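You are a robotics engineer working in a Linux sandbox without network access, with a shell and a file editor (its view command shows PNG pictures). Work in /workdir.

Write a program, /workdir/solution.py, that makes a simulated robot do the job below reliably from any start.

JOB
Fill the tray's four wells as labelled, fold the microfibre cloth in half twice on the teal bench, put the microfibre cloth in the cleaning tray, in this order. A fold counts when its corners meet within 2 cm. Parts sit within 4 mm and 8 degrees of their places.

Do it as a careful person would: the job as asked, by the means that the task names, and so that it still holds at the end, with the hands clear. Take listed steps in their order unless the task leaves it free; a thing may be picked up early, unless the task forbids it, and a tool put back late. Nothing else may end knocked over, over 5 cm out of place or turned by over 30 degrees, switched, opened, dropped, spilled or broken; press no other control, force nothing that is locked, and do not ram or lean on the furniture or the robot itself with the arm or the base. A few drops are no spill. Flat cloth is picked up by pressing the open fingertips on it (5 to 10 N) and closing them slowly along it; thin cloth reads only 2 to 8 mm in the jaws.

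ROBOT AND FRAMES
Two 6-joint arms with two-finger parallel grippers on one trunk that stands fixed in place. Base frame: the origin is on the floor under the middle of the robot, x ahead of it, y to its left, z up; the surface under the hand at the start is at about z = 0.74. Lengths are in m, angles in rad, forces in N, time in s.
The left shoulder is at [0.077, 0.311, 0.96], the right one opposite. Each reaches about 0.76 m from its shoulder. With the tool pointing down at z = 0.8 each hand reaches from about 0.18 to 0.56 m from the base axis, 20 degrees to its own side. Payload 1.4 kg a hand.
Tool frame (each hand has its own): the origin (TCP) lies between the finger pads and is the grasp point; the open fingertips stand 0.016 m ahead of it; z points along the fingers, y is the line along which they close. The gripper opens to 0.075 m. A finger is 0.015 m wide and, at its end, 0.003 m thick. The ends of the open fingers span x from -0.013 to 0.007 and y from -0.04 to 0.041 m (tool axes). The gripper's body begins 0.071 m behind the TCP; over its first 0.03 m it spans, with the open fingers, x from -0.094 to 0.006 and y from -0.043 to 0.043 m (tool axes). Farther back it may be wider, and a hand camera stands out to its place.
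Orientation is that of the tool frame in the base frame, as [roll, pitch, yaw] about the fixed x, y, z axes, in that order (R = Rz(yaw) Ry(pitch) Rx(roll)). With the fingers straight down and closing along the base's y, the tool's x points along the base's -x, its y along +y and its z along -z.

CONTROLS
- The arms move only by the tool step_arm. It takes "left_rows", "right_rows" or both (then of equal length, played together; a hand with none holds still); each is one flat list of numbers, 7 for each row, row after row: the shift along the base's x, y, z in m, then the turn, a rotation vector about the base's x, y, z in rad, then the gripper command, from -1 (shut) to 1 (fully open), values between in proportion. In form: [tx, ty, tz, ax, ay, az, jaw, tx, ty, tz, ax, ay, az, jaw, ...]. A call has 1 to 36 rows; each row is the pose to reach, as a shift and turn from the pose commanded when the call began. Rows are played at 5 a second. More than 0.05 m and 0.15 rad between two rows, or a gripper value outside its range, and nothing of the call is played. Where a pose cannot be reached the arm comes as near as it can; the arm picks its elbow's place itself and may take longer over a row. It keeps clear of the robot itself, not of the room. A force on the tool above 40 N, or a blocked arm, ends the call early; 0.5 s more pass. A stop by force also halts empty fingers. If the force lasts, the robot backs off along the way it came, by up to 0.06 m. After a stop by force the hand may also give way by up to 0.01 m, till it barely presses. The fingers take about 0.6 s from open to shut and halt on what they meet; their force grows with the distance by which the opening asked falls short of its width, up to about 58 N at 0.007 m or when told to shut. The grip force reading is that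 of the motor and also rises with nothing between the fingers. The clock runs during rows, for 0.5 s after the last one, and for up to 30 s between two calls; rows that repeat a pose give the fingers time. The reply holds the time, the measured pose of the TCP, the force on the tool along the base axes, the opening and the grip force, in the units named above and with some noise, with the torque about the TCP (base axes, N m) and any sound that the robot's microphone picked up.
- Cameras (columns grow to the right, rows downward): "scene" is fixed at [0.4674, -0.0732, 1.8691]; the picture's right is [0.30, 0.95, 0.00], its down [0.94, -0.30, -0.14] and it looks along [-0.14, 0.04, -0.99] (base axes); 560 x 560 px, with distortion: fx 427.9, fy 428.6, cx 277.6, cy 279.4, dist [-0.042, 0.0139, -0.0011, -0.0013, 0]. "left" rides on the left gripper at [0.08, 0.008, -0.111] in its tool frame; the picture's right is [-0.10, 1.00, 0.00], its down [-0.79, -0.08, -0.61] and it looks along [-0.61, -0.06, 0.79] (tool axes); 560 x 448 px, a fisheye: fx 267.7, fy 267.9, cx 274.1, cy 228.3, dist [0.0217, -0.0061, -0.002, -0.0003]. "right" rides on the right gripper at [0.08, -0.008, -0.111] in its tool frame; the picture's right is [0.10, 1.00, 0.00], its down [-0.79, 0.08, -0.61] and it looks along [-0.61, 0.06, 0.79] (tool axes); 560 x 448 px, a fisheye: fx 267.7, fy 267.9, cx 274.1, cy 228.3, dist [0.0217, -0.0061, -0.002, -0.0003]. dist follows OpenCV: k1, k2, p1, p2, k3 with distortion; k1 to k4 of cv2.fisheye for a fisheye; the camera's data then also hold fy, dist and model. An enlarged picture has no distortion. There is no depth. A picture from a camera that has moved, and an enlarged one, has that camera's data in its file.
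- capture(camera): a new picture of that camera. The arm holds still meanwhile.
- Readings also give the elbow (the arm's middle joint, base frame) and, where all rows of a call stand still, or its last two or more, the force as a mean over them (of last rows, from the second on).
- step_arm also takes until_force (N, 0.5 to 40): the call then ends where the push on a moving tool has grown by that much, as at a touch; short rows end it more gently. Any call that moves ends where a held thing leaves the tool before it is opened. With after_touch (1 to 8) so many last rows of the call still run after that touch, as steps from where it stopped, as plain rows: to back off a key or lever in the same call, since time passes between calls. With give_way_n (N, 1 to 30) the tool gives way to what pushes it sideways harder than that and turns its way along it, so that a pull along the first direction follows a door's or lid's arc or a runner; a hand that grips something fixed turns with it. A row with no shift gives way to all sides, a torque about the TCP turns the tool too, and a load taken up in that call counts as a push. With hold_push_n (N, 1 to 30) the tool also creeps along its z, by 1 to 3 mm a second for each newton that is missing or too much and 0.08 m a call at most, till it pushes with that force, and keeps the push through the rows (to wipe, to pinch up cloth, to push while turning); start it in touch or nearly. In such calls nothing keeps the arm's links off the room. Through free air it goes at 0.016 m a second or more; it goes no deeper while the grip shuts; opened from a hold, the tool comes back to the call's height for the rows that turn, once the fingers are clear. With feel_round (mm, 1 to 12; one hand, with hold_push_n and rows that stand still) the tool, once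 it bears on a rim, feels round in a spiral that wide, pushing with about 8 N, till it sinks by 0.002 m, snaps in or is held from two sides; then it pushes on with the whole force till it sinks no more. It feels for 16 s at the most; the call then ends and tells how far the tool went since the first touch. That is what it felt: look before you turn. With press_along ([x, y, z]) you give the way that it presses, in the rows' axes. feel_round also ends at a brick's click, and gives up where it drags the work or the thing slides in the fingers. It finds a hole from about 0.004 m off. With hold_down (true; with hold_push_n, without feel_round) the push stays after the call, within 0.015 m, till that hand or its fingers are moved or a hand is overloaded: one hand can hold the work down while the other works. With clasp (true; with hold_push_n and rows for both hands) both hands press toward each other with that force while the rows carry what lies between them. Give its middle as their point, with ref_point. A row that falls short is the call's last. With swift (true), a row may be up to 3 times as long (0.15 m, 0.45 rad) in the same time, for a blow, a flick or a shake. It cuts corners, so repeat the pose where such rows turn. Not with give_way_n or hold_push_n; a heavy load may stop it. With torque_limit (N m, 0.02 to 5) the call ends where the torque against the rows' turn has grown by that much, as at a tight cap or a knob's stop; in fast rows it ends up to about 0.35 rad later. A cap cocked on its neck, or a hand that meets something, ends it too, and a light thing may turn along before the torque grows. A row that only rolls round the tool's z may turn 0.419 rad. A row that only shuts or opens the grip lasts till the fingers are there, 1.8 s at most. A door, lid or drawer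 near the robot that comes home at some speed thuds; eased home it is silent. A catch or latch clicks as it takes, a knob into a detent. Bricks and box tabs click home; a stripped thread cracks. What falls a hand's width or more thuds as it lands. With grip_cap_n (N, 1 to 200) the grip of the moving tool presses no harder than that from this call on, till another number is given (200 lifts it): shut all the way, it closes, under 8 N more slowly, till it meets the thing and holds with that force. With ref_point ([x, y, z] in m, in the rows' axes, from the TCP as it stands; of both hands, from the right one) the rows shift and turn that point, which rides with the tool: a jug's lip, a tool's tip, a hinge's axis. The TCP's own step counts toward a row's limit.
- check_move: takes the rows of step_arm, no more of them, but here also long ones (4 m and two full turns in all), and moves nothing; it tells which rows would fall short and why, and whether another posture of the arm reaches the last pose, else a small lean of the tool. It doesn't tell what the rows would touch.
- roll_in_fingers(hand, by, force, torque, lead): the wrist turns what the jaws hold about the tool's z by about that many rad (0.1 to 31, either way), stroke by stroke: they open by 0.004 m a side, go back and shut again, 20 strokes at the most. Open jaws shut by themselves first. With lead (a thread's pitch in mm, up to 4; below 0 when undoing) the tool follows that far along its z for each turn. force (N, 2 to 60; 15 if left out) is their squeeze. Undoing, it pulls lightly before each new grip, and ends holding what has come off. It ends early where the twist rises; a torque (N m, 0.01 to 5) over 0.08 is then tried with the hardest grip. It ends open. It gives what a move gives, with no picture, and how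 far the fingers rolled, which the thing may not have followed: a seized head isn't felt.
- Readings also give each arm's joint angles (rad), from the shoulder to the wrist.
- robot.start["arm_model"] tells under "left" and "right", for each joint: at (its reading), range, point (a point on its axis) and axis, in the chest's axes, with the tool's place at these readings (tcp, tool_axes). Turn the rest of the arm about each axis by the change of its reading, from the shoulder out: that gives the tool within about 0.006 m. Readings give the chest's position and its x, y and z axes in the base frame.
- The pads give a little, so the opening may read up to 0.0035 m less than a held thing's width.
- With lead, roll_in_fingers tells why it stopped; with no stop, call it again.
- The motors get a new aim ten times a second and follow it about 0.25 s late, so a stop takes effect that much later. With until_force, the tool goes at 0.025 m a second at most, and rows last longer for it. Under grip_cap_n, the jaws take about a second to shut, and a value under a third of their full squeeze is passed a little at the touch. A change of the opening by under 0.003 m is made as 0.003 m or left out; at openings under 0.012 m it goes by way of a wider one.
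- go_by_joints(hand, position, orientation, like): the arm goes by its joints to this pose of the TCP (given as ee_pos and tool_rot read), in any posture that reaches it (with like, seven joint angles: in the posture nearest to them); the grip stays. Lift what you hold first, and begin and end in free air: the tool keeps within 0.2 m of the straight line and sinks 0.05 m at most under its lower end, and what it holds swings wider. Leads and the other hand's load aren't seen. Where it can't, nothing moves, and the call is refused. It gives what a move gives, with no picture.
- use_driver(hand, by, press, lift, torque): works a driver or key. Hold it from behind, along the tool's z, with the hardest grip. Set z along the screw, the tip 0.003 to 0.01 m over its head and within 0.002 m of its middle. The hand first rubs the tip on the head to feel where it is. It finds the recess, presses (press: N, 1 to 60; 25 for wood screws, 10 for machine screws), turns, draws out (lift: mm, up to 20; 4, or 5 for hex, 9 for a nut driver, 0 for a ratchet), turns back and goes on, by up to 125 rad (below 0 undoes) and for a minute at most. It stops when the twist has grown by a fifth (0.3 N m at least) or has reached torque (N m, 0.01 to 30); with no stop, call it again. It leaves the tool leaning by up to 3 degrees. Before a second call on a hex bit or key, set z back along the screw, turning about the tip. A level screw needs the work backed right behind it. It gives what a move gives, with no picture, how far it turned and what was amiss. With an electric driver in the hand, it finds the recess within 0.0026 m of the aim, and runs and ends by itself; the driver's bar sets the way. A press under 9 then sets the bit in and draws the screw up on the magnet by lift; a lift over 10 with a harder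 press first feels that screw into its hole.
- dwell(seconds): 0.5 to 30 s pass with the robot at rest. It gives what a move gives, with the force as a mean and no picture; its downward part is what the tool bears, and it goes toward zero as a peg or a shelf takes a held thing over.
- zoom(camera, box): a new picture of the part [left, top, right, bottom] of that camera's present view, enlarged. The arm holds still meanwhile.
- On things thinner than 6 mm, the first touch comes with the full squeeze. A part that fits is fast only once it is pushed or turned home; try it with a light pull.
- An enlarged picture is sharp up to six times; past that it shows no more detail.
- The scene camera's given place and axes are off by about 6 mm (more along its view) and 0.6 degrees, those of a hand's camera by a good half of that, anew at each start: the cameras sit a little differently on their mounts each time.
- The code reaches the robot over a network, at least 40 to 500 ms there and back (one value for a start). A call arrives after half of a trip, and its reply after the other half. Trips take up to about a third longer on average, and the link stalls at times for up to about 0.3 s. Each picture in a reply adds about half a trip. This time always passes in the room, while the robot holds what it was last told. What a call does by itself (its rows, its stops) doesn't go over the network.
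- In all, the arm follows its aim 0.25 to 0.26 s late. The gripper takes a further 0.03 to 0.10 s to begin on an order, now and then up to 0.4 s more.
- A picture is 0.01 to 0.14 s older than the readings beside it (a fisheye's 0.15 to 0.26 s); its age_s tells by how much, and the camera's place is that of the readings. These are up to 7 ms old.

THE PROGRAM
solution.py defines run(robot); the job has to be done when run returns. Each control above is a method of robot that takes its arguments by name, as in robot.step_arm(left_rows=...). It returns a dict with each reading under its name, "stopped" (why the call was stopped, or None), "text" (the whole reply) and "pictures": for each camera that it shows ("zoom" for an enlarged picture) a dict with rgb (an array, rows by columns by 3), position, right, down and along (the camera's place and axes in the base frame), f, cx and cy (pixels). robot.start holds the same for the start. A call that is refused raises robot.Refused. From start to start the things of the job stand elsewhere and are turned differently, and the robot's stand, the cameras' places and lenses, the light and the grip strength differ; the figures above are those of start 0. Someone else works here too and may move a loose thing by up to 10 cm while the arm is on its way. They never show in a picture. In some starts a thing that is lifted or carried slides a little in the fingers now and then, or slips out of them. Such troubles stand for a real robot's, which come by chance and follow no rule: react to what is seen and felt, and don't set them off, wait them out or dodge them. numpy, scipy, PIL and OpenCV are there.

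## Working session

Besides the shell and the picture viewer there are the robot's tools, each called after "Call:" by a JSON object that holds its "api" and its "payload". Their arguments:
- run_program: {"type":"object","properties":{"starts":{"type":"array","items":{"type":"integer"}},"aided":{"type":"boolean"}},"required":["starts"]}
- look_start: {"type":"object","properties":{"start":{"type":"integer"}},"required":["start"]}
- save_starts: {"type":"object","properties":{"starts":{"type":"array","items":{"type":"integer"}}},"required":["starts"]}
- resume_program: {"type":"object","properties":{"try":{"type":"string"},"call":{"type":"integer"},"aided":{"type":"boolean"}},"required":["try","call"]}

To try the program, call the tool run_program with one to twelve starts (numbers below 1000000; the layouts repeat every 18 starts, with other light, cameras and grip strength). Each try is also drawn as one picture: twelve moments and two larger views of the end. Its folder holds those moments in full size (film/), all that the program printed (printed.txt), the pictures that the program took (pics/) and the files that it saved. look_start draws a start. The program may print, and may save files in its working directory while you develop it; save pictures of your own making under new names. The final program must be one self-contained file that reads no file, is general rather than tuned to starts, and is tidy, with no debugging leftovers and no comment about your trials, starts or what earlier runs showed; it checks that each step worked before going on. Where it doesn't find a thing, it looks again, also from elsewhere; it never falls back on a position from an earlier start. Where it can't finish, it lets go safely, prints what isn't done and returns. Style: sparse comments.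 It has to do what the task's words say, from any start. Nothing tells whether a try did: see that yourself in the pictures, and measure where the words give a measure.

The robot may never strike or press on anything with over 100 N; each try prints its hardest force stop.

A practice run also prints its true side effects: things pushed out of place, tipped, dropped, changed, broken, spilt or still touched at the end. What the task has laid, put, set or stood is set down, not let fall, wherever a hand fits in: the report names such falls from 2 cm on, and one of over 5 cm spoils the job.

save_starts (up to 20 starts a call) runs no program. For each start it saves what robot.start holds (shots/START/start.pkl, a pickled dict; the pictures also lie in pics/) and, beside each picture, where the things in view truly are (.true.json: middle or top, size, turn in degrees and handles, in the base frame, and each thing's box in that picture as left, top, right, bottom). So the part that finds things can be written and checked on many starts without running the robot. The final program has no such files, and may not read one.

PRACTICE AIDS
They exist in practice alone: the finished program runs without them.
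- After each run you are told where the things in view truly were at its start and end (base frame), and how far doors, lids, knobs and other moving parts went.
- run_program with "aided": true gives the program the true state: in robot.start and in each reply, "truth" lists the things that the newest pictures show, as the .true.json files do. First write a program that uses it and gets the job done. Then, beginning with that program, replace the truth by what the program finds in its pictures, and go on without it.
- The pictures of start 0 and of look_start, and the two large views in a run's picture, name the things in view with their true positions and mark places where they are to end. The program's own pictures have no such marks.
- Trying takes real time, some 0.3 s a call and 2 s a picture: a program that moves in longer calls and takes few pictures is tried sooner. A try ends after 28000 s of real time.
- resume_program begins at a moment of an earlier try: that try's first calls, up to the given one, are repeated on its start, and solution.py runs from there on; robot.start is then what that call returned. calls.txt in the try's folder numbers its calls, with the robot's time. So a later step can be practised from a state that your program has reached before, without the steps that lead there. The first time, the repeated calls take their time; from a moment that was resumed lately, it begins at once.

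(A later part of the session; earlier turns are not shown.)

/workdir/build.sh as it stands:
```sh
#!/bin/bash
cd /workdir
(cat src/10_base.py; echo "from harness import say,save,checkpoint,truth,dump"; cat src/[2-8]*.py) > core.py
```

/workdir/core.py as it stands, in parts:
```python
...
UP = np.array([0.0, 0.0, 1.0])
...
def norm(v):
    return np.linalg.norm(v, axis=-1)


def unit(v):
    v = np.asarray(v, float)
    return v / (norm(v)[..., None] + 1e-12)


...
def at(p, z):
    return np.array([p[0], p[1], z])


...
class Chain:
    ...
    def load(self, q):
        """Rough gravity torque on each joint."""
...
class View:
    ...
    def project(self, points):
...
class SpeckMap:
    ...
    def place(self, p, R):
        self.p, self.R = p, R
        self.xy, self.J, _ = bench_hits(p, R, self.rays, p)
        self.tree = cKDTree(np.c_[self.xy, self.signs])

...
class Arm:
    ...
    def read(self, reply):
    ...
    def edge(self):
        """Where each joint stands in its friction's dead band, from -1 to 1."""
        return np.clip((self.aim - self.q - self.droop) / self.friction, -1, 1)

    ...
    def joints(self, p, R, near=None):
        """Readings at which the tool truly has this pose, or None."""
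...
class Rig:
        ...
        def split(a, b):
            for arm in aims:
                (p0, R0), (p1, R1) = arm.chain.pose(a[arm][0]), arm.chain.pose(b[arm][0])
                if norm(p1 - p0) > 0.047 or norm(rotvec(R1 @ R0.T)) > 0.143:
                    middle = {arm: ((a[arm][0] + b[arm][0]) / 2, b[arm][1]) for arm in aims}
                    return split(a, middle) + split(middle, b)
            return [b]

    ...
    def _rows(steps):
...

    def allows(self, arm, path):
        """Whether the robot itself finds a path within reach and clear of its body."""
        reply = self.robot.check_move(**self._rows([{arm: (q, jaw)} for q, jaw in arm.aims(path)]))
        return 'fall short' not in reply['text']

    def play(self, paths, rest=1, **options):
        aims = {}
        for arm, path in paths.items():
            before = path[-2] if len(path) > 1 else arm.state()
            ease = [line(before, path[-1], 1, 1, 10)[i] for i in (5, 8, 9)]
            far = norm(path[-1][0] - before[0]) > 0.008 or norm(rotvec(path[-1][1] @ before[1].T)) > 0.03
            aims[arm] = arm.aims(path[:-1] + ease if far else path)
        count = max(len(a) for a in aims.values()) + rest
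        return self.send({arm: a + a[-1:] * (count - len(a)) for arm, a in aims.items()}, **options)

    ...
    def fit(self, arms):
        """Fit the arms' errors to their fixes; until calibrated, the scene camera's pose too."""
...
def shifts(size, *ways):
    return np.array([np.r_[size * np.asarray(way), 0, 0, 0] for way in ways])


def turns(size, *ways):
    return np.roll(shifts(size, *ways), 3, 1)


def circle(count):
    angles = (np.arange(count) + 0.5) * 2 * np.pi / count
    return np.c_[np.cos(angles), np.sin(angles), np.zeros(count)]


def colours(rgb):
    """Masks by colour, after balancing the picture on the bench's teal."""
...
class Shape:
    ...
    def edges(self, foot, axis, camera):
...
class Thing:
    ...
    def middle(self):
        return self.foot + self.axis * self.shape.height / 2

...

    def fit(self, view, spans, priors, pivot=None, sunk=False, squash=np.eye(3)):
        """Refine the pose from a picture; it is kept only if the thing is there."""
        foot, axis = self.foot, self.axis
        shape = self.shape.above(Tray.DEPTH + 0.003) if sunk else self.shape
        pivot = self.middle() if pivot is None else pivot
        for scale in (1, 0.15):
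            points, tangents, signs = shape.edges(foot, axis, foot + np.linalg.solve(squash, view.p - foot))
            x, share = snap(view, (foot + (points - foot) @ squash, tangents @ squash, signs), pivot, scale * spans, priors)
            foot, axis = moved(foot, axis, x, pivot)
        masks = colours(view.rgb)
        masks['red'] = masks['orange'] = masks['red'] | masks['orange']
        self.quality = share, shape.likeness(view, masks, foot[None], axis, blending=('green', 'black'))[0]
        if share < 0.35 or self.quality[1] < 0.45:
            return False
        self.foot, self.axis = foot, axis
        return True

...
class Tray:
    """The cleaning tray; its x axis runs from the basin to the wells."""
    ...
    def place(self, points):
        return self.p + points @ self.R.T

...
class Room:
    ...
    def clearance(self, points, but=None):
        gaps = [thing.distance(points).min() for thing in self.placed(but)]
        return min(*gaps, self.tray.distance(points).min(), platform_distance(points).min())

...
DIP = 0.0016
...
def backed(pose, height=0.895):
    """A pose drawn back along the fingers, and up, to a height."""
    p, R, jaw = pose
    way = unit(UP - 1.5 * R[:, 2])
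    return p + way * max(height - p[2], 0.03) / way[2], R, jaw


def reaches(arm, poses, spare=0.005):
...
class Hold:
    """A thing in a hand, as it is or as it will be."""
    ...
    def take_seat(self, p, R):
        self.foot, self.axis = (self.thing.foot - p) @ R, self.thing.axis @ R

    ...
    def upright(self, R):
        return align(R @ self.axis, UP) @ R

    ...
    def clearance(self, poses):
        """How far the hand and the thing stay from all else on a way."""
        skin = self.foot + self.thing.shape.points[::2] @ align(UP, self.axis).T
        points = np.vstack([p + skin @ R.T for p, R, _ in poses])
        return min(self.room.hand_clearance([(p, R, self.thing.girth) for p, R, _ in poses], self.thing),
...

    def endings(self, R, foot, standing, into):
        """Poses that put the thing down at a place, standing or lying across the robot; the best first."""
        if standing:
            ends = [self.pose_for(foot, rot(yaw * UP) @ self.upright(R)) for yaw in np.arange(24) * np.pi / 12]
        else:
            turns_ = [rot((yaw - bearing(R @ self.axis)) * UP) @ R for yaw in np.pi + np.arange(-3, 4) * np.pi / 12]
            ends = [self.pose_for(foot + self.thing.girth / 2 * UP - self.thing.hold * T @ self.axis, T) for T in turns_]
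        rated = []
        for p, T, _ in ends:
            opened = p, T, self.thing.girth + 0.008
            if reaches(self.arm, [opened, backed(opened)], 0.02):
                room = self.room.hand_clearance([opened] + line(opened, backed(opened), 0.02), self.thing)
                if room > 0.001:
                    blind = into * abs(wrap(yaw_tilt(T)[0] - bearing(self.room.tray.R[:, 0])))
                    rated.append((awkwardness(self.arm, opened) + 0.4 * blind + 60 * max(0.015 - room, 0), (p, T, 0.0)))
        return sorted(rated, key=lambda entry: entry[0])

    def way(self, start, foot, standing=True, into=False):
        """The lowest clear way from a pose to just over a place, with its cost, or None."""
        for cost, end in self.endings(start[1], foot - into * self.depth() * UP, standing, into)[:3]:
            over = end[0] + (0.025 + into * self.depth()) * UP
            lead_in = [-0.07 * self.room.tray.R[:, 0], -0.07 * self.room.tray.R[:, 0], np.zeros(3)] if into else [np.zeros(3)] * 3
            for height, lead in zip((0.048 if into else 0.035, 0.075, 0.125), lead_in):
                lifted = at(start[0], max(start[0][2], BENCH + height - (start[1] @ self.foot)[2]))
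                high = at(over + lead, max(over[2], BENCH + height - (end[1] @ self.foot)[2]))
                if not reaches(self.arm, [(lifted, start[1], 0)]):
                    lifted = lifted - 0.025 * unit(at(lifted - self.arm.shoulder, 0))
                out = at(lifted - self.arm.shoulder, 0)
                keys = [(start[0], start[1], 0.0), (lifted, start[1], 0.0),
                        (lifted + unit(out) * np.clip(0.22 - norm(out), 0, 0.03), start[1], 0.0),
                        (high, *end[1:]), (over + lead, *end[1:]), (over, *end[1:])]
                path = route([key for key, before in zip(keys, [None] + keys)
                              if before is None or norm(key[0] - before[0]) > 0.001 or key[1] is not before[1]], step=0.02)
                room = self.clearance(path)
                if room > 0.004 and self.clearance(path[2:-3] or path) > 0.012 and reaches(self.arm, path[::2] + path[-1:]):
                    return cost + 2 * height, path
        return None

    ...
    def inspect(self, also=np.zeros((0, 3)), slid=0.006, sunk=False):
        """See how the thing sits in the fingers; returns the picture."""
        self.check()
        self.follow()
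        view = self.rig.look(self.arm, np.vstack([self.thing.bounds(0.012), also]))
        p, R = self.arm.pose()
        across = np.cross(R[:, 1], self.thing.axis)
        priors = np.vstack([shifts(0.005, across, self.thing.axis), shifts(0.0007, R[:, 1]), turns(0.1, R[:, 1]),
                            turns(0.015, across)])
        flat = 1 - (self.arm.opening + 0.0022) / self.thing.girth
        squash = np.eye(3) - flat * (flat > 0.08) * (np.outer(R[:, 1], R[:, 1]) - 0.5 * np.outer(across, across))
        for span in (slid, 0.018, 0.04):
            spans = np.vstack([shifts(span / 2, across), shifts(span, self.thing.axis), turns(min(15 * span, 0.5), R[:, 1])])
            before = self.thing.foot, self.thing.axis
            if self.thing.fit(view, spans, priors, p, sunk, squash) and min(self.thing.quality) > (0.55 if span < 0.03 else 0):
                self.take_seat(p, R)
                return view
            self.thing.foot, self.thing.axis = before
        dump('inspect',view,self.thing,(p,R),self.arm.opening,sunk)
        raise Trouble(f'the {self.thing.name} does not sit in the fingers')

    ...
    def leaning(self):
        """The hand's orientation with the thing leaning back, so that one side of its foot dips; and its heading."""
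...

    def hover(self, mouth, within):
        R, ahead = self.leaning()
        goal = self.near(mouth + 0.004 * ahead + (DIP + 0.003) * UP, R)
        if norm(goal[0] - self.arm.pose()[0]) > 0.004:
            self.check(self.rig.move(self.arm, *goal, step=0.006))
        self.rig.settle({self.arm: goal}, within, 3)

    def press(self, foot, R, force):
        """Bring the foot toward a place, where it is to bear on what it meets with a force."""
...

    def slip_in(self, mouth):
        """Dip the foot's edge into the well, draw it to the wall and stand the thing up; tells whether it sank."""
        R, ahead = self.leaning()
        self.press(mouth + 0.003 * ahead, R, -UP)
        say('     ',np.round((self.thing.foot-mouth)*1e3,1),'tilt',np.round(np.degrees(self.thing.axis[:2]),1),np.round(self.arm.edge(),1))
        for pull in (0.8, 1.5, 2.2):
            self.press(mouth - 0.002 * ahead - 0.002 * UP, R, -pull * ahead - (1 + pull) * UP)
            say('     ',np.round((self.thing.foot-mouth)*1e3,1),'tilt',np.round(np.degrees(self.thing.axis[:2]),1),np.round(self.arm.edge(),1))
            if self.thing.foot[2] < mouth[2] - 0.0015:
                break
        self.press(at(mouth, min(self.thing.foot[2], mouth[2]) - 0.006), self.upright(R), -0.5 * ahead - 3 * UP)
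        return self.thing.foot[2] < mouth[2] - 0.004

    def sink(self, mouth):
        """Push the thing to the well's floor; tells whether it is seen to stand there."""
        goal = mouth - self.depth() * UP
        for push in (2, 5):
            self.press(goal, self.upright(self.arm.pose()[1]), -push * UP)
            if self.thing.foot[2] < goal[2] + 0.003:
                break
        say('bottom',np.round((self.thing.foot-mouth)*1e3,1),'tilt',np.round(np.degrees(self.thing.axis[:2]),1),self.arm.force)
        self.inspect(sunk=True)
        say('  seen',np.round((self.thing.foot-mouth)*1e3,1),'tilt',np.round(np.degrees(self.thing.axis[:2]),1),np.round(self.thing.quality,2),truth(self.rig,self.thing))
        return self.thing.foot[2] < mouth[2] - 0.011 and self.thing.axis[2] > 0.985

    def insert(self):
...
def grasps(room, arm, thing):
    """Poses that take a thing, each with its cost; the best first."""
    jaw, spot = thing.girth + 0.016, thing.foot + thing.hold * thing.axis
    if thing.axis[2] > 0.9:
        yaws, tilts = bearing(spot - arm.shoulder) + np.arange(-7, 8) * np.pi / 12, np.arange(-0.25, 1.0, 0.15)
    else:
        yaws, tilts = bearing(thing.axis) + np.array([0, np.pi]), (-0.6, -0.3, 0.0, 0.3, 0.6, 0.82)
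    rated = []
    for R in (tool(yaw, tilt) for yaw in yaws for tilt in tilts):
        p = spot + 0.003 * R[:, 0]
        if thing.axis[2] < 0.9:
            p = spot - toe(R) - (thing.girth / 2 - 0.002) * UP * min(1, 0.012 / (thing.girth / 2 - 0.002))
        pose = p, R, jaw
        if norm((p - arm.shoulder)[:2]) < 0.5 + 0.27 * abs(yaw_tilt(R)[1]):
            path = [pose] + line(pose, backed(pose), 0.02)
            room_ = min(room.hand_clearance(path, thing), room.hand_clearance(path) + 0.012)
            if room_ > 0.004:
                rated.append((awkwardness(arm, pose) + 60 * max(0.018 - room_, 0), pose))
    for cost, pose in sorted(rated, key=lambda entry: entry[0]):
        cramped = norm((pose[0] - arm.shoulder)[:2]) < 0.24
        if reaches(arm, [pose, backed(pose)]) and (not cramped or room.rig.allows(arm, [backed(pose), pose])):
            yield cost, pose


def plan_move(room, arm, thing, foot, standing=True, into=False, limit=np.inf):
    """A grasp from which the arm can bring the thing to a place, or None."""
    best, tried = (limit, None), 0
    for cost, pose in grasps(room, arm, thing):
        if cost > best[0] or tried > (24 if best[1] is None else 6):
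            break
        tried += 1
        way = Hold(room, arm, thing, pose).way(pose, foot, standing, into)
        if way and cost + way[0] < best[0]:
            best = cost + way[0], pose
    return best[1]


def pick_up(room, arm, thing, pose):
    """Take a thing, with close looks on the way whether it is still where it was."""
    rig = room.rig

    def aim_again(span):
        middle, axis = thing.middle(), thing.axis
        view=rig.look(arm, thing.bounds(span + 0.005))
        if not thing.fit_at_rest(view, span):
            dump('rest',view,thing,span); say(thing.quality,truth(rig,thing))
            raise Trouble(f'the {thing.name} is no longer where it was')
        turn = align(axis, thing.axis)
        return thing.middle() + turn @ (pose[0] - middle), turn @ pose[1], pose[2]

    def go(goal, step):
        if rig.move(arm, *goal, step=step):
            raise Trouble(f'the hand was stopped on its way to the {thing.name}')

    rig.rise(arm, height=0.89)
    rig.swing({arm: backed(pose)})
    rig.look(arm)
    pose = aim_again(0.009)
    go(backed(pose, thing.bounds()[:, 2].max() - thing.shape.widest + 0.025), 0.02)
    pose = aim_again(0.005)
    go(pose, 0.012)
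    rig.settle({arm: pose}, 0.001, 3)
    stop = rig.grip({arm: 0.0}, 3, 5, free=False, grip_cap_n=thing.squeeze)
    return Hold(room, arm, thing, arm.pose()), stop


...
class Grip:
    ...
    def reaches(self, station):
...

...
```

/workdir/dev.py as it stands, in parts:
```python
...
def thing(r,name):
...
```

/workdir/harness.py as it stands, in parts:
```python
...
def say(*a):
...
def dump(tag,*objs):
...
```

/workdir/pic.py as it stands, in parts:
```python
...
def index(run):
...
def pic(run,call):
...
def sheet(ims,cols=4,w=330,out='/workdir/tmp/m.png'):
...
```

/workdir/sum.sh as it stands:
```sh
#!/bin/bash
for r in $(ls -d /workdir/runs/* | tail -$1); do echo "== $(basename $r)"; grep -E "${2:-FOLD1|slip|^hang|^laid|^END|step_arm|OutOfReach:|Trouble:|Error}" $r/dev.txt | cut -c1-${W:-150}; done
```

Call:
{"api": "run_program", "payload": {"starts": [226,238,236,241,249,240,247,245], "aided": true}}

```text
start 226: the program ran to its end; ended at 592 s after 290 calls; force stops 0; side effects: none; picture: runs/142_start226/film.png
truly, at the start (base frame, m): air blower middle [0.205, 0.399, 0.792], turned -126.0 degrees; screen cleaner middle [0.426, 0.351, 0.794], turned -79.0 degrees; dust brush middle [0.328, 0.337, 0.781], turned 8.0 degrees; swab tube middle [0.248, 0.232, 0.779], turned -112.0 degrees; microfibre cloth middle [0.441, 0.057, 0.742], its own corners [[0.249, 0.17, 0.741], [0.324, -0.133, 0.741], [0.633, -0.053, 0.741], [0.557, 0.242, 0.741]], 99% lying open; teal bench top [0.498, -0.275, 0.74], turned -90.0 degrees; tray top [0.313, -0.265, 0.744], turned -90.0 degrees; cleaning tray middle [0.35, -0.265, 0.754], turned -90.0 degrees
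truly, at the end (base frame, m): air blower middle [0.464, -0.193, 0.796], turned -171.0 degrees; screen cleaner middle [0.463, -0.25, 0.798], turned 176.0 degrees; dust brush middle [0.463, -0.301, 0.785], turned -97.0 degrees; swab tube middle [0.51, -0.311, 0.752], turned 94.0 degrees; microfibre cloth middle [0.441, 0.057, 0.742], its own corners [[0.249, 0.17, 0.741], [0.324, -0.133, 0.741], [0.633, -0.053, 0.741], [0.557, 0.242, 0.741]], 99% lying open; teal bench top [0.498, -0.275, 0.74], turned -90.0 degrees; tray top [0.317, -0.263, 0.744], turned -90.0 degrees; bridge bar middle [0.214, -0.665, 0.745], turned -90.0 degrees; white phone middle [0.283, -0.54, 0.745], turned -90.0 degrees; thumb nut middle [0.27, -0.665, 0.747], turned 0.0 degrees; thumb nut middle [0.328, -0.665, 0.747], turned 0.0 degrees; pressure plate middle [0.283, -0.79, 0.748], turned -90.0 degrees; green pad middle [0.423, -0.5, 0.744], turned 0.0 degrees
Trying again: the swab tube does not sit in the fingers.
Trying again: no hand can take the swab tube.
Trying again: no hand can take the swab tube.
Trying again: no hand can take the swab tube.
Trying again: no hand can take the swab tube.

start 238: the program ran to its end; ended at 810 s after 378 calls; force stops 0; side effects: none; picture: runs/142_start238/film.png
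truly, at the start (base frame, m): air blower middle [0.396, 0.413, 0.792], turned -144.0 degrees; screen cleaner middle [0.246, 0.412, 0.794], turned 70.0 degrees; dust brush middle [0.322, 0.306, 0.781], turned 153.0 degrees; swab tube middle [0.263, 0.275, 0.779], turned -58.0 degrees; microfibre cloth middle [0.447, 0.114, 0.742], its own corners [[0.288, 0.27, 0.741], [0.288, -0.043, 0.741], [0.607, -0.039, 0.741], [0.604, 0.266, 0.741]], 98% lying open; teal bench top [0.498, -0.225, 0.74], turned -90.0 degrees; tray top [0.313, -0.215, 0.744], turned -90.0 degrees; cleaning tray middle [0.35, -0.215, 0.754], turned -90.0 degrees
truly, at the end (base frame, m): air blower middle [0.459, -0.143, 0.796], turned 127.0 degrees; screen cleaner middle [0.459, -0.2, 0.798], turned -88.0 degrees; dust brush middle [0.458, -0.252, 0.785], turned -145.0 degrees; swab tube middle [0.458, -0.295, 0.783], turned -91.0 degrees; microfibre cloth middle [0.447, 0.112, 0.741], its own corners [[0.287, 0.269, 0.741], [0.292, -0.044, 0.741], [0.608, -0.042, 0.741], [0.604, 0.266, 0.741]], 100% lying open; teal bench top [0.498, -0.225, 0.74], turned -90.0 degrees; tray top [0.312, -0.214, 0.744], turned -90.0 degrees; bridge bar middle [0.214, -0.615, 0.745], turned -90.0 degrees; thumb nut middle [0.27, -0.615, 0.747], turned 0.0 degrees; white phone middle [0.283, -0.49, 0.745], turned -90.0 degrees; thumb nut middle [0.328, -0.615, 0.747], turned 0.0 degrees; pressure plate middle [0.283, -0.74, 0.748], turned -90.0 degrees; green pad middle [0.423, -0.45, 0.744], turned 0.0 degrees; red pad middle [0.423, -0.78, 0.744], turned 0.0 degrees
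Trying again: the swab tube does not sit in the fingers.
Trying again: the swab tube does not sit in the fingers.
Trying again: the dust brush is not in the hand.
Trying again: the swab tube does not sit in the fingers.

start 236: the program ran to its end; ended at 572 s after 287 calls; force stops 0; side effects: none; picture: runs/142_start236/film.png
truly, at the start (base frame, m): air blower middle [0.344, 0.215, 0.792], turned -28.0 degrees; screen cleaner middle [0.293, 0.291, 0.794], turned 150.0 degrees; dust brush middle [0.243, 0.389, 0.781], turned -7.0 degrees; swab tube middle [0.242, 0.263, 0.779], turned -93.0 degrees; microfibre cloth middle [0.389, 0.001, 0.742], its own corners [[0.207, 0.129, 0.741], [0.257, -0.179, 0.741], [0.571, -0.124, 0.741], [0.519, 0.177, 0.741]], 99% lying open; teal bench top [0.498, -0.325, 0.74], turned -90.0 degrees; tray top [0.313, -0.315, 0.744], turned -90.0 degrees; cleaning tray middle [0.35, -0.315, 0.754], turned -90.0 degrees
truly, at the end (base frame, m): air blower middle [0.459, -0.243, 0.796], turned -89.0 degrees; screen cleaner middle [0.459, -0.3, 0.798], turned 15.0 degrees; dust brush middle [0.46, -0.352, 0.785], turned 178.0 degrees; swab tube middle [0.459, -0.395, 0.783], turned -169.0 degrees; microfibre cloth middle [0.389, 0.001, 0.742], its own corners [[0.207, 0.129, 0.741], [0.257, -0.179, 0.741], [0.571, -0.124, 0.741], [0.519, 0.177, 0.741]], 99% lying open; teal bench top [0.498, -0.325, 0.74], turned -90.0 degrees; tray top [0.313, -0.315, 0.744], turned -90.0 degrees; white phone middle [0.283, -0.59, 0.745], turned -90.0 degrees; bridge bar middle [0.214, -0.715, 0.745], turned -90.0 degrees; thumb nut middle [0.27, -0.715, 0.747], turned 0.0 degrees; thumb nut middle [0.328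, -0.715, 0.747], turned 0.0 degrees; green pad middle [0.423, -0.55, 0.744], turned 0.0 degrees; pressure plate middle [0.283, -0.84, 0.748], turned -90.0 degrees; cleaning tray middle [0.35, -0.315, 0.754], turned -90.0 degrees
Trying again: there is no free way for the swab tube.
Trying again: the swab tube does not sit in the fingers.

start 241: the program ran to its end; ended at 433 s after 225 calls; force stops 0; side effects: none; picture: runs/142_start241/film.png
truly, at the start (base frame, m): air blower middle [0.564, 0.321, 0.792], turned -71.0 degrees; screen cleaner middle [0.615, 0.39, 0.794], turned -155.0 degrees; dust brush middle [0.346, 0.227, 0.781], turned 138.0 degrees; swab tube middle [0.361, 0.297, 0.779], turned -93.0 degrees; microfibre cloth middle [0.516, 0.047, 0.742], its own corners [[0.337, 0.18, 0.741], [0.38, -0.13, 0.741], [0.695, -0.083, 0.741], [0.65, 0.219, 0.741]], 99% lying open; teal bench top [0.598, -0.275, 0.74], turned -90.0 degrees; tray top [0.413, -0.265, 0.744], turned -90.0 degrees; cleaning tray middle [0.45, -0.265, 0.754], turned -90.0 degrees
truly, at the end (base frame, m): air blower middle [0.559, -0.193, 0.796], turned 153.0 degrees; screen cleaner middle [0.559, -0.25, 0.798], turned 100.0 degrees; dust brush middle [0.56, -0.302, 0.785], turned 78.0 degrees; swab tube middle [0.561, -0.345, 0.783], turned 161.0 degrees; microfibre cloth middle [0.516, 0.047, 0.742], its own corners [[0.337, 0.18, 0.741], [0.38, -0.13, 0.741], [0.695, -0.083, 0.741], [0.65, 0.219, 0.741]], 99% lying open; teal bench top [0.598, -0.275, 0.74], turned -90.0 degrees; tray top [0.413, -0.265, 0.744], turned -90.0 degrees; bridge bar middle [0.314, -0.665, 0.745], turned -90.0 degrees; thumb nut middle [0.37, -0.665, 0.747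], turned 0.0 degrees; white phone middle [0.383, -0.54, 0.745], turned -90.0 degrees; thumb nut middle [0.428, -0.665, 0.747], turned 0.0 degrees; pressure plate middle [0.383, -0.79, 0.748], turned -90.0 degrees

start 249: the program ran to its end; ended at 468 s after 240 calls; force stops 0; side effects: none; picture: runs/142_start249/film.png
truly, at the start (base frame, m): air blower middle [0.669, 0.266, 0.792], turned -78.0 degrees; screen cleaner middle [0.451, 0.274, 0.794], turned 174.0 degrees; dust brush middle [0.303, 0.259, 0.781], turned 77.0 degrees; swab tube middle [0.464, 0.15, 0.779], turned -97.0 degrees; microfibre cloth middle [0.502, -0.039, 0.742], its own corners [[0.316, 0.084, 0.741], [0.375, -0.223, 0.741], [0.688, -0.159, 0.741], [0.627, 0.14, 0.741]], 99% lying open; teal bench top [0.598, -0.375, 0.74], turned -90.0 degrees; tray top [0.413, -0.365, 0.744], turned -90.0 degrees; cleaning tray middle [0.45, -0.365, 0.754], turned -90.0 degrees
truly, at the end (base frame, m): air blower middle [0.559, -0.294, 0.796], turned 175.0 degrees; screen cleaner middle [0.559, -0.35, 0.798], turned 69.0 degrees; dust brush middle [0.56, -0.402, 0.785], turned 2.0 degrees; swab tube middle [0.559, -0.444, 0.783], turned -157.0 degrees; microfibre cloth middle [0.502, -0.039, 0.742], its own corners [[0.316, 0.084, 0.741], [0.375, -0.223, 0.741], [0.688, -0.159, 0.741], [0.627, 0.14, 0.741]], 99% lying open; teal bench top [0.598, -0.375, 0.74], turned -90.0 degrees; tray top [0.413, -0.365, 0.744], turned -90.0 degrees; white phone middle [0.383, -0.64, 0.745], turned -90.0 degrees; bridge bar middle [0.314, -0.765, 0.745], turned -90.0 degrees; thumb nut middle [0.37, -0.765, 0.747], turned 0.0 degrees; thumb nut middle [0.428, -0.765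, 0.747], turned 0.0 degrees

start 240: the program ran to its end; ended at 473 s after 246 calls; force stops 0; side effects: none; picture: runs/142_start240/film.png
truly, at the start (base frame, m): air blower middle [0.38, 0.306, 0.792], turned -129.0 degrees; screen cleaner middle [0.459, 0.304, 0.794], turned 128.0 degrees; dust brush middle [0.71, 0.327, 0.781], turned -9.0 degrees; swab tube middle [0.42, 0.187, 0.779], turned -81.0 degrees; microfibre cloth middle [0.552, 0.0, 0.742], its own corners [[0.376, 0.137, 0.741], [0.412, -0.174, 0.741], [0.728, -0.134, 0.741], [0.69, 0.169, 0.741]], 99% lying open; teal bench top [0.648, -0.325, 0.74], turned -90.0 degrees; tray top [0.463, -0.315, 0.744], turned -90.0 degrees; cleaning tray middle [0.5, -0.315, 0.754], turned -90.0 degrees
truly, at the end (base frame, m): air blower middle [0.609, -0.242, 0.796], turned 143.0 degrees; screen cleaner middle [0.609, -0.3, 0.798], turned 36.0 degrees; dust brush middle [0.609, -0.352, 0.785], turned -130.0 degrees; swab tube middle [0.61, -0.395, 0.783], turned -142.0 degrees; microfibre cloth middle [0.552, 0.0, 0.742], its own corners [[0.376, 0.137, 0.741], [0.412, -0.174, 0.741], [0.728, -0.134, 0.741], [0.69, 0.169, 0.741]], 99% lying open; teal bench top [0.648, -0.325, 0.74], turned -90.0 degrees; tray top [0.463, -0.315, 0.744], turned -90.0 degrees; bridge bar middle [0.364, -0.715, 0.745], turned -90.0 degrees; white phone middle [0.433, -0.59, 0.745], turned -90.0 degrees; thumb nut middle [0.42, -0.715, 0.747], turned 0.0 degrees

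start 247: the program ran to its end; ended at 430 s after 243 calls; force stops 0; side effects: none; picture: runs/142_start247/film.png
truly, at the start (base frame, m): air blower middle [0.428, 0.336, 0.792], turned -25.0 degrees; screen cleaner middle [0.496, 0.273, 0.794], turned 86.0 degrees; dust brush middle [0.635, 0.372, 0.781], turned 60.0 degrees; swab tube middle [0.427, 0.242, 0.779], turned -82.0 degrees; microfibre cloth middle [0.448, 0.062, 0.742], its own corners [[0.271, 0.198, 0.741], [0.309, -0.113, 0.741], [0.625, -0.07, 0.741], [0.585, 0.232, 0.741]], 99% lying open; teal bench top [0.598, -0.275, 0.74], turned -90.0 degrees; tray top [0.413, -0.265, 0.744], turned -90.0 degrees; cleaning tray middle [0.45, -0.265, 0.754], turned -90.0 degrees
truly, at the end (base frame, m): air blower middle [0.559, -0.194, 0.796], turned -148.0 degrees; screen cleaner middle [0.559, -0.251, 0.798], turned -9.0 degrees; dust brush middle [0.559, -0.302, 0.785], turned -47.0 degrees; swab tube middle [0.559, -0.346, 0.783], turned -142.0 degrees; microfibre cloth middle [0.448, 0.062, 0.742], its own corners [[0.271, 0.198, 0.741], [0.31, -0.114, 0.741], [0.625, -0.07, 0.741], [0.585, 0.232, 0.741]], 99% lying open; teal bench top [0.598, -0.275, 0.74], turned -90.0 degrees; tray top [0.413, -0.265, 0.744], turned -90.0 degrees; bridge bar middle [0.314, -0.665, 0.745], turned -90.0 degrees; thumb nut middle [0.37, -0.665, 0.747], turned 0.0 degrees; white phone middle [0.383, -0.54, 0.745], turned -90.0 degrees; thumb nut middle [0.428, -0.665, 0.747], turned 0.0 degrees; pressure plate middle [0.383, -0.79, 0.748], turned -90.0 degrees
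Trying again: the swab tube does not sit in the fingers.

start 245: the program ran to its end; ended at 544 s after 313 calls; force stops 0; side effects: none; picture: runs/142_start245/film.png
truly, at the start (base frame, m): air blower middle [0.444, 0.444, 0.792], turned -100.0 degrees; screen cleaner middle [0.265, 0.491, 0.794], turned -112.0 degrees; dust brush middle [0.248, 0.429, 0.781], turned -83.0 degrees; swab tube middle [0.235, 0.329, 0.779], turned -120.0 degrees; microfibre cloth middle [0.398, 0.103, 0.742], its own corners [[0.239, 0.259, 0.741], [0.239, -0.054, 0.741], [0.558, -0.049, 0.741], [0.554, 0.256, 0.741]], 96% lying open; teal bench top [0.498, -0.225, 0.74], turned -90.0 degrees; tray top [0.313, -0.215, 0.744], turned -90.0 degrees; cleaning tray middle [0.35, -0.215, 0.754], turned -90.0 degrees
truly, at the end (base frame, m): air blower middle [0.46, -0.144, 0.796], turned 168.0 degrees; screen cleaner middle [0.459, -0.202, 0.798], turned 98.0 degrees; dust brush middle [0.459, -0.253, 0.785], turned -96.0 degrees; swab tube middle [0.459, -0.297, 0.783], turned 61.0 degrees; microfibre cloth middle [0.397, 0.102, 0.741], its own corners [[0.239, 0.259, 0.741], [0.237, -0.054, 0.741], [0.555, -0.054, 0.741], [0.554, 0.256, 0.741]], 98% lying open; teal bench top [0.498, -0.225, 0.74], turned -90.0 degrees; tray top [0.313, -0.216, 0.744], turned -90.0 degrees; bridge bar middle [0.214, -0.615, 0.745], turned -90.0 degrees; thumb nut middle [0.27, -0.615, 0.747], turned 0.0 degrees; white phone middle [0.283, -0.49, 0.745], turned -90.0 degrees; thumb nut middle [0.328, -0.615, 0.747], turned 0.0 degrees; pressure plate middle [0.283, -0.74, 0.748], turned -90.0 degrees; green pad middle [0.423, -0.45, 0.744], turned 0.0 degrees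; red pad middle [0.423, -0.78, 0.744], turned 0.0 degrees
Trying again: the hand was stopped on its way to the swab tube.
Trying again: the hand was stopped on its way to the swab tube.
```

```bash
cd /workdir; W=150 ./sum.sh 8 "TROUBLE|stowed|step_arm|Error|CHECKPOINT full|Trouble"; grep -c settled runs/142*/dev.txt; ls runs/142*/dump*
```

```text
== 142_start226
TROUBLE the swab tube does not sit in the fingers
TROUBLE no hand can take the swab tube
stowed True [ 0.1 -0.2  1.8] [0.79 0.94] true [ 460 -302  785] tilt 0
stowed True [ 3.  -0.   0.5] [0.99 0.97] true [ 464 -193  796] tilt 0
stowed True [ 0.5 -0.6  0.2] [0.85 0.66] true [ 463 -250  798] tilt 0
TROUBLE no hand can take the swab tube
TROUBLE no hand can take the swab tube
TROUBLE no hand can take the swab tube
== 142_start236
TROUBLE there is no free way for the swab tube
TROUBLE the swab tube does not sit in the fingers
stowed True [ 2.4 -0.5 -0.1] [0.81 1.  ] true [ 460 -352  785] tilt 0
stowed True [ 0.5 -0.5 -0.7] [0.85 1.  ] true [ 459 -243  796] tilt 0
stowed True [ 1.7  0.1 -0.4] [0.83 0.63] true [ 459 -300  798] tilt 0
stowed True [-1.9  0.1  1.2] [0.76 0.82] true [ 459 -395  783] tilt 0
CHECKPOINT full call 286 t 571.2
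== 142_start238
TROUBLE the swab tube does not sit in the fingers
TROUBLE the swab tube does not sit in the fingers
TROUBLE the dust brush is not in the hand
stowed True [2.  0.3 0.3] [0.8  0.94] true [ 458 -252  785] tilt 0
stowed True [ 0.6 -0.1 -0.6] [0.87 0.99] true [ 459 -143  796] tilt 0
stowed True [2.3 1.8 0.3] [0.85 0.68] true [ 459 -199  798] tilt 0
TROUBLE the swab tube does not sit in the fingers
CHECKPOINT full call 377 t 808.1
== 142_start240
stowed True [-2.2 -0.3  0.9] [0.87 0.81] true [ 610 -395  783] tilt 0
stowed True [ 0.5 -0.4 -0.9] [0.82 1.  ] true [ 609 -352  785] tilt 0
stowed True [-1.6 -0.3 -0.4] [0.97 0.98] true [ 609 -242  796] tilt 0
stowed True [ 0.1  0.5 -0. ] [0.84 0.69] true [ 609 -300  798] tilt 0
CHECKPOINT full call 245 t 473.0
== 142_start241
stowed True [-1.9  0.6  1.7] [0.75 0.74] true [ 561 -345  783] tilt 0
stowed True [-0.2 -0.   0.9] [0.91 0.95] true [ 560 -302  785] tilt 0
stowed True [-0.8 -0.1 -0.7] [0.89 0.99] true [ 559 -193  796] tilt 0
stowed True [ 0.1 -1.  -0.6] [0.8  0.69] true [ 559 -250  798] tilt 0
CHECKPOINT full call 224 t 432.6
== 142_start245
   [44 step_arm t=56.7] ["right hand out of reach, approached as far as the arm can: row 3 (row 3: the arm would meet the robot's body; short by 0.007
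TROUBLE the hand was stopped on its way to the swab tube
   [58 step_arm t=89.7] ["right hand out of reach, approached as far as the arm can: row 1 (row 1: the arm would meet the robot's body; short by 0.003
TROUBLE the hand was stopped on its way to the swab tube
stowed True [-2.   0.3 -0.1] [0.79 0.97] true [ 459 -252  785] tilt 0
stowed True [-2.8 -2.7  1.3] [0.98 0.97] true [ 460 -144  796] tilt 0
stowed True [-4.2 -0.3 -0.5] [0.77 0.64] true [ 459 -202  798] tilt 0
stowed True [-4.4  0.5  2.1] [0.63 0.66] true [ 459 -297  783] tilt 0
CHECKPOINT full call 312 t 543.8
== 142_start247
TROUBLE the swab tube does not sit in the fingers
stowed True [ 0.2 -1.   1.8] [0.88 0.93] true [ 559 -302  785] tilt 0
stowed True [ 0.5 -0.7  0.9] [0.97 0.98] true [ 559 -194  796] tilt 0
stowed True [-0.9 -1.5 -0.2] [0.81 0.71] true [ 559 -251  798] tilt 0
CHECKPOINT full call 242 t 429.5
== 142_start249
stowed True [-3.   1.9  1.5] [0.72 0.76] true [ 560 -444  783] tilt 0
stowed True [-0.9  0.9  2.2] [0.9  0.94] true [ 560 -402  785] tilt 0
stowed True [-2.1 -1.1  1.5] [0.96 0.97] true [ 559 -294  796] tilt 0
stowed True [0.1 0.2 1.3] [0.83 0.67] true [ 559 -350  798] tilt 0
CHECKPOINT full call 239 t 467.5
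runs/142_start226/dev.txt:6
runs/142_start236/dev.txt:5
runs/142_start238/dev.txt:7
runs/142_start240/dev.txt:6
runs/142_start241/dev.txt:4
runs/142_start245/dev.txt:6
runs/142_start247/dev.txt:5
runs/142_start249/dev.txt:7
runs/142_start226/dump_0_inspect.pkl
runs/142_start236/dump_0_inspect.pkl
runs/142_start236/dump_1_final.pkl
runs/142_start238/dump_0_inspect.pkl
runs/142_start238/dump_1_inspect.pkl
runs/142_start238/dump_2_inspect.pkl
runs/142_start238/dump_3_final.pkl
runs/142_start240/dump_0_final.pkl
runs/142_start241/dump_0_final.pkl
runs/142_start245/dump_0_final.pkl
runs/142_start247/dump_0_inspect.pkl
runs/142_start247/dump_1_final.pkl
runs/142_start249/dump_0_final.pkl
```

```bash
cd /workdir; cat > t8.py <<'E'
import sys,glob; sys.path.insert(0,'/workdir')
from core import *
from pic import sheet
import pickle
ims=[]
for f in sorted(glob.glob('/workdir/runs/142*/dump_*inspect.pkl')):
    v,th,(p,R),o,sunk=pickle.load(open(f,'rb')); across=np.cross(R[:,1],th.axis); out=[]
    priors=np.vstack([shifts(0.005,across,th.axis),shifts(0.0007,R[:,1]),turns(0.1,R[:,1]),turns(0.015,across)])
    for span in (0.006,0.018,0.04):
        q=copy.deepcopy(th); spans=np.vstack([shifts(span/2,across),shifts(span,q.axis),turns(min(15*span,0.5),R[:,1])])
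        ok=q.fit(v,spans,priors,p,sunk); out.append((ok,np.round(q.quality,2).tolist(),np.round((q.foot-th.foot)*1e3).tolist()))
    print(f[18:],sunk,o,out)
    im=v.rgb.copy()
    for x,y in v.project(th.shape.edges(th.foot,th.axis,v.p)[0])[::2]: cv2.circle(im,(int(x),int(y)),1,(255,0,0),-1)
    m=colours(v.rgb); o=v.rgb//2; o[m['white']]=255; o[m['blue']]=(0,0,255); c=v.project(th.middle()).astype(int); cut=lambda a: cv2.getRectSubPix(a,(260,260),(float(c[0]),float(c[1])))
    ims+=[cut(im),cut(o)]
sheet(ims[::2]+ims[1::2],len(ims)//2,220)
E
python t8.py; grep -B6 -A2 "not in the hand" runs/142_start238/dev.txt | cut -c1-170;  grep -B9 -A3 "does not sit" runs/142_start226/dev.txt | cut -c1-170; grep -B3 "no free way" runs/142_start236/dev.txt | cut -c1-170; grep -B2 "out of reach" runs/142_start245/dev.txt | cut -c1-170 | head -3
```

```text
start226/dump_0_inspect.pkl False 0.017 [(False, [0.86, 0.43], [0.0, 0.0, 0.0]), (False, [0.86, 0.43], [0.0, 0.0, 0.0]), (False, [0.86, 0.43], [0.0, 0.0, 0.0])]
start236/dump_0_inspect.pkl True 0.0168 [(False, [0.88, 0.28], [0.0, 0.0, 0.0]), (False, [0.88, 0.28], [0.0, 0.0, 0.0]), (False, [0.89, 0.28], [0.0, 0.0, 0.0])]
start238/dump_0_inspect.pkl True 0.0171 [(False, [0.71, 0.33], [0.0, 0.0, 0.0]), (False, [0.7, 0.33], [0.0, 0.0, 0.0]), (False, [0.78, 0.27], [0.0, 0.0, 0.0])]
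start238/dump_1_inspect.pkl True 0.0171 [(False, [0.79, 0.35], [0.0, 0.0, 0.0]), (False, [0.79, 0.35], [0.0, 0.0, 0.0]), (False, [0.76, 0.32], [0.0, 0.0, 0.0])]
start238/dump_2_inspect.pkl True 0.0171 [(False, [0.89, 0.4], [0.0, 0.0, 0.0]), (False, [0.89, 0.4], [0.0, 0.0, 0.0]), (False, [0.56, 0.37], [0.0, 0.0, 0.0])]
start247/dump_0_inspect.pkl True 0.0172 [(True, [0.81, 0.45], [3.0, 0.0, 0.0]), (False, [0.8, 0.45], [0.0, 0.0, 0.0]), (False, [0.81, 0.44], [0.0, 0.0, 0.0])]
CHECKPOINT s2 call 115 t 237.7
picked dust brush left open 23.4 grip 34.6 seat [ 6.7  0.6 46.2] [-11.8  -0.3 -56.1]
seat [ 7.1  0.5 45.3] [-11.9  -0.1 -56. ]
== dust brush [332  -2 780] [0. 0. 1.] true [329   0 782] tilt 0 t 291.4
CHECKPOINT s3 call 137 t 291.4
picked dust brush right open 0.0 grip 0.0 seat [ 4.1  2.4 44.4] [-11.   -0.5 -56.2]
TROUBLE the dust brush is not in the hand
== dust brush [339  -2 752] [-0.61  0.79  0.  ] true [339  -1 754] tilt 89 t 332.8
CHECKPOINT s4 call 154 t 332.8
== swab tube [250 231 779] [0. 0. 1.] true [248 232 779] tilt 0 t 49.0
CHECKPOINT s0 call 37 t 49.0
picked swab tube right open 16.6 grip 33.1 seat [15.2 -0.6 50.5] [-19.5   0.1 -53.9]
CHECKPOINT w0 call 46 t 82.4
settled [4.  0.1 3. ] tilt [-9.8  0.5] q [0.76 0.63] seat [-0.6  1.5 57.1]
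      [-2.2  0.1 -2.5] tilt [-9.3  0.6] [ 1.  -0.9  0.8 -1.   1.   0.9]
      [-15.3   1.4  -8.3] tilt [-7.9  0.5] [ 1.  -0.8  0.8 -0.1  1.  -0.8]
bottom [-17.3   1.8 -17.7] tilt [ 3.1 -0.3] [-1.6  0.  12.4]
  seen [-23.1   2.   -8.3] tilt [10.4 -0.4] [0.79 0.47] true [ 444 -343  799] tilt 12
TROUBLE the swab tube does not sit in the fingers
== swab tube [ 508 -311  753] [0.92 0.38 0.  ] true [ 508 -311  752] tilt 94 t 124.6
CHECKPOINT s1 call 73 t 124.6
TROUBLE no hand can take the swab tube
== swab tube [243 262 779] [0. 0. 1.] true [242 263 779] tilt 0 t 48.4
CHECKPOINT s0 call 36 t 48.4
picked swab tube right open 16.8 grip 27.3 seat [22.   0.6 50. ] [-26.8  -0.4 -50.6]
TROUBLE there is no free way for the swab tube
== swab tube [236 329 779] [0. 0. 1.] true [235 329 779] tilt 0 t 38.2
CHECKPOINT s0 call 38 t 38.2
   [44 step_arm t=56.7] ["right hand out of reach, approached as far as the arm can: row 3 (row 3: the arm would meet the robot's body; short by 0.007 m and 0.0 rad)"]
```

View /workdir/tmp/m.png

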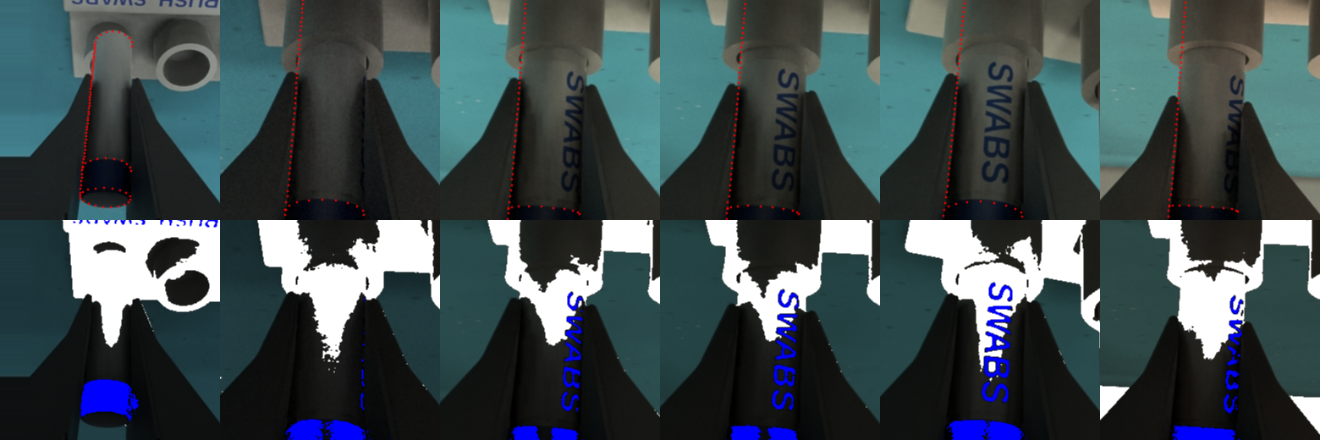

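```bash
cd /workdir; python - <<'E'
p='src/45_things.py'; s=open(p).read()
s=s.replace("def fit(self, view, spans, priors, pivot=None, sunk=False, squash=np.eye(3)):","def fit(self, view, spans, priors, pivot=None, sunk=False, squash=np.eye(3), least=(0.35, 0.4)):")
s=s.replace("if share < 0.35 or self.quality[1] < 0.45:","if np.any(np.less(self.quality, least)):")
open(p,'w').write(s)
p='src/55_wells.py'; s=open(p).read()
a=s.index("            before = self.thing.foot, self.thing.axis\n"); b=s.index("        dump('inspect'")
s=s[:a]+'''            if self.thing.fit(view, spans, priors, p, sunk, squash, (0.58 if span < 0.03 else 0.42, 0.15)):
                self.take_seat(p, R)
                return view
'''+s[b:]
a=s.index("    def slip_in("); b=s.index("    def sink(")
s=s[:a]+'''    def slip_in(self, mouth):
        """Dip the foot's edge into the well, draw it to the wall and stand the thing up; tells whether it sank."""
        R, ahead = self.leaning()
        self.press(mouth + 0.0045 * ahead, R, -0.8 * UP)
        say('     ',np.round((self.thing.foot-mouth)*1e3,1),'tilt',np.round(np.degrees(self.thing.axis[:2]),1),np.round(self.arm.edge(),1))
        if (self.thing.foot - mouth) @ ahead < -0.0015:
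            return False
        for pull in (0.5, 1.2, 2.0):
            self.press(mouth - 0.001 * ahead - 0.002 * UP, R, -pull * ahead - (1 + pull) * UP)
            say('     ',np.round((self.thing.foot-mouth)*1e3,1),'tilt',np.round(np.degrees(self.thing.axis[:2]),1),np.round(self.arm.edge(),1))
            if (self.thing.foot - mouth) @ ahead < -0.009:
                return False
            if self.thing.foot[2] < mouth[2] - 0.0015:
                break
        self.press(at(mouth, min(self.thing.foot[2], mouth[2]) - 0.006), self.upright(R), -0.5 * ahead - 3 * UP)
        return self.thing.foot[2] < mouth[2] - 0.004 and norm((self.thing.foot - mouth)[:2]) < 0.011

'''+s[b:]
s=s.replace("goal = self.near(mouth + 0.004 * ahead + (DIP","goal = self.near(mouth + 0.005 * ahead + (DIP")
s=s.replace("def endings(self, R, foot, standing, into):","def endings(self, R, foot, standing, into, spare):").replace("backed(opened)], 0.02):","backed(opened)], 0.005 + 3 * spare):")
s=s.replace('''    def way(self, start, foot, standing=True, into=False):''','''    def way(self, start, foot, standing=True, into=False, spare=0.0):''').replace("standing, into)[:3]:","standing, into, spare)[:3]:")
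s=s.replace('''                room = self.clearance(path)
                if room > 0.004 and self.clearance(path[2:-3] or path) > 0.012 and reaches(self.arm, path[::2] + path[-1:]):
                    return cost + 2 * height, path''','''                if (self.clearance(path) > 0.001 + spare / 2 and self.clearance(path[2:-3] or path) > 0.009 + spare
                        and reaches(self.arm, path[::2] + path[-1:], 0.002 + spare)):
                    return cost + 2 * height, path''')
s=s.replace('''        cramped = norm((pose[0] - arm.shoulder)[:2]) < 0.24
        if reaches(arm, [pose, backed(pose)]) and (not cramped or room.rig.allows(arm, [backed(pose), pose])):
''','''        if reaches(arm, [pose, backed(pose)]):
''')
a=s.index("    best, tried = (limit, None), 0"); b=s.index("def pick_up(")
s=s[:a]+'''    plans = []
    for tried, (cost, pose) in enumerate(grasps(room, arm, thing)):
        if cost > limit or tried > (6 if plans else 24):
            break
        way = Hold(room, arm, thing, pose).way(pose, foot, standing, into, 0.005)
        if way and cost + way[0] < limit:
            plans.append((cost + way[0], pose, way[1]))
    for _, pose, path in sorted(plans, key=lambda plan: plan[0])[:4]:
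        near = [(p - 0.012 * unit(p * [1, 1, 0]), R, jaw) for p, R, jaw in (backed(pose), pose)]
        if reaches(arm, near, 0) and room.rig.allows(arm, near + path[1::len(path) // 20 + 1]):
            return pose
    return None


'''+s[b:]
s=s.replace("jaw, spot = thing.girth + 0.016, thing.foot","jaw, spot = 2 * thing.shape.widest + 0.018, thing.foot")
open(p,'w').write(s)
p='src/30_arm.py'; s=open(p).read()
a=s.index("    def allows("); b=s.index("    def play(self, paths")
s=s[:a]+'''    def allows(self, arm, path):
        """Whether the robot finds a swing to a path's start, and the path, within reach and clear of its body."""
        q, steps = None, []
        for p, R, jaw in path:
            q = arm.joints(p, R, q)
            if q is None:
                return False
            steps += [{arm: (aim, jaw)} for aim in ([q] if steps else np.linspace(arm.aim, q, 8)[1:])]
        try:
            return 'fall short' not in self.robot.check_move(**self._rows(steps))['text']
        except self.robot.Refused:
            return True

'''+s[b:]
open(p,'w').write(s)
E
./build.sh; python - <<'E'
import sys,glob; sys.path.insert(0,'/workdir')
from pic import *
from core import *
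import pickle
r='142_start238'; calls,fs=index(r); cs=[c for c in calls if 136<c<156]; print(cs); print(open(f'runs/{r}/calls.txt').read().split('\n')[136:152])
sheet([pic(r,c)['rgb'] for c in cs[:5]]+[pickle.load(open(f,'rb'))[0].rgb for f in sorted(glob.glob('runs/142*/dump*final.pkl'))[:3]],4,320)
for f in sorted(glob.glob('runs/142*/dump*final.pkl')):
    v,tray,things=pickle.load(open(f,'rb')); out=[]
    for th in things:
        th.foot,th.axis=tray.place(Tray.WELLS[th.well])-Tray.DEPTH*UP,UP; seat=th.foot; sp=shifts(0.004,X,Y); ok=th.fit(v,sp,sp,sunk=True,least=(0,-1)); out.append((np.round(th.quality,2).tolist(),round(norm(th.foot-seat)*1e3,1)))
    print(f[9:17],out)
E
```

```text
[137, 139, 140, 142, 152, 153, 154, 155]
['137 291.7 s zoom', '138 306.1 s step_arm', '139 306.4 s capture', '140 307.0 s zoom', '141 309.3 s step_arm', '142 309.6 s zoom', '143 312.3 s step_arm', '144 313.5 s step_arm', '145 314.8 s step_arm', '146 316.1 s step_arm', '147 319.1 s step_arm', '148 321.6 s step_arm', '149 324.4 s step_arm', '150 326.2 s step_arm', '151 332.8 s step_arm', '152 333.2 s capture']
start236 [([0.84, 0.59], np.float64(1.3)), ([0.0, 0.91], np.float64(0.0)), ([0.84, 0.97], np.float64(1.4)), ([0.88, 0.34], np.float64(1.0))]
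start238 [([0.97, 0.58], np.float64(0.8)), ([0.0, 0.94], np.float64(0.0)), ([0.84, 0.95], np.float64(0.9)), ([0.99, 0.37], np.float64(0.3))]
start240 [([0.85, 0.71], np.float64(0.7)), ([0.7, 0.94], np.float64(1.6)), ([0.9, 0.96], np.float64(1.7)), ([0.78, 0.4], np.float64(1.9))]
start241 [([0.88, 0.55], np.float64(0.6)), ([0.0, 0.97], np.float64(0.0)), ([0.84, 0.96], np.float64(1.6)), ([0.93, 0.3], np.float64(1.4))]
start245 [([0.82, 0.61], np.float64(3.2)), ([0.0, 0.87], np.float64(0.0)), ([1.0, 0.92], np.float64(2.2)), ([1.0, 0.4], np.float64(2.1))]
start247 [([0.88, 0.58], np.float64(2.9)), ([0.0, 0.7], np.float64(0.0)), ([0.87, 0.95], np.float64(2.9)), ([0.85, 0.4], np.float64(3.0))]
start249 [([0.88, 0.7], np.float64(2.5)), ([0.82, 0.93], np.float64(1.2)), ([0.98, 0.94], np.float64(0.8)), ([0.87, 0.41], np.float64(1.3))]
```

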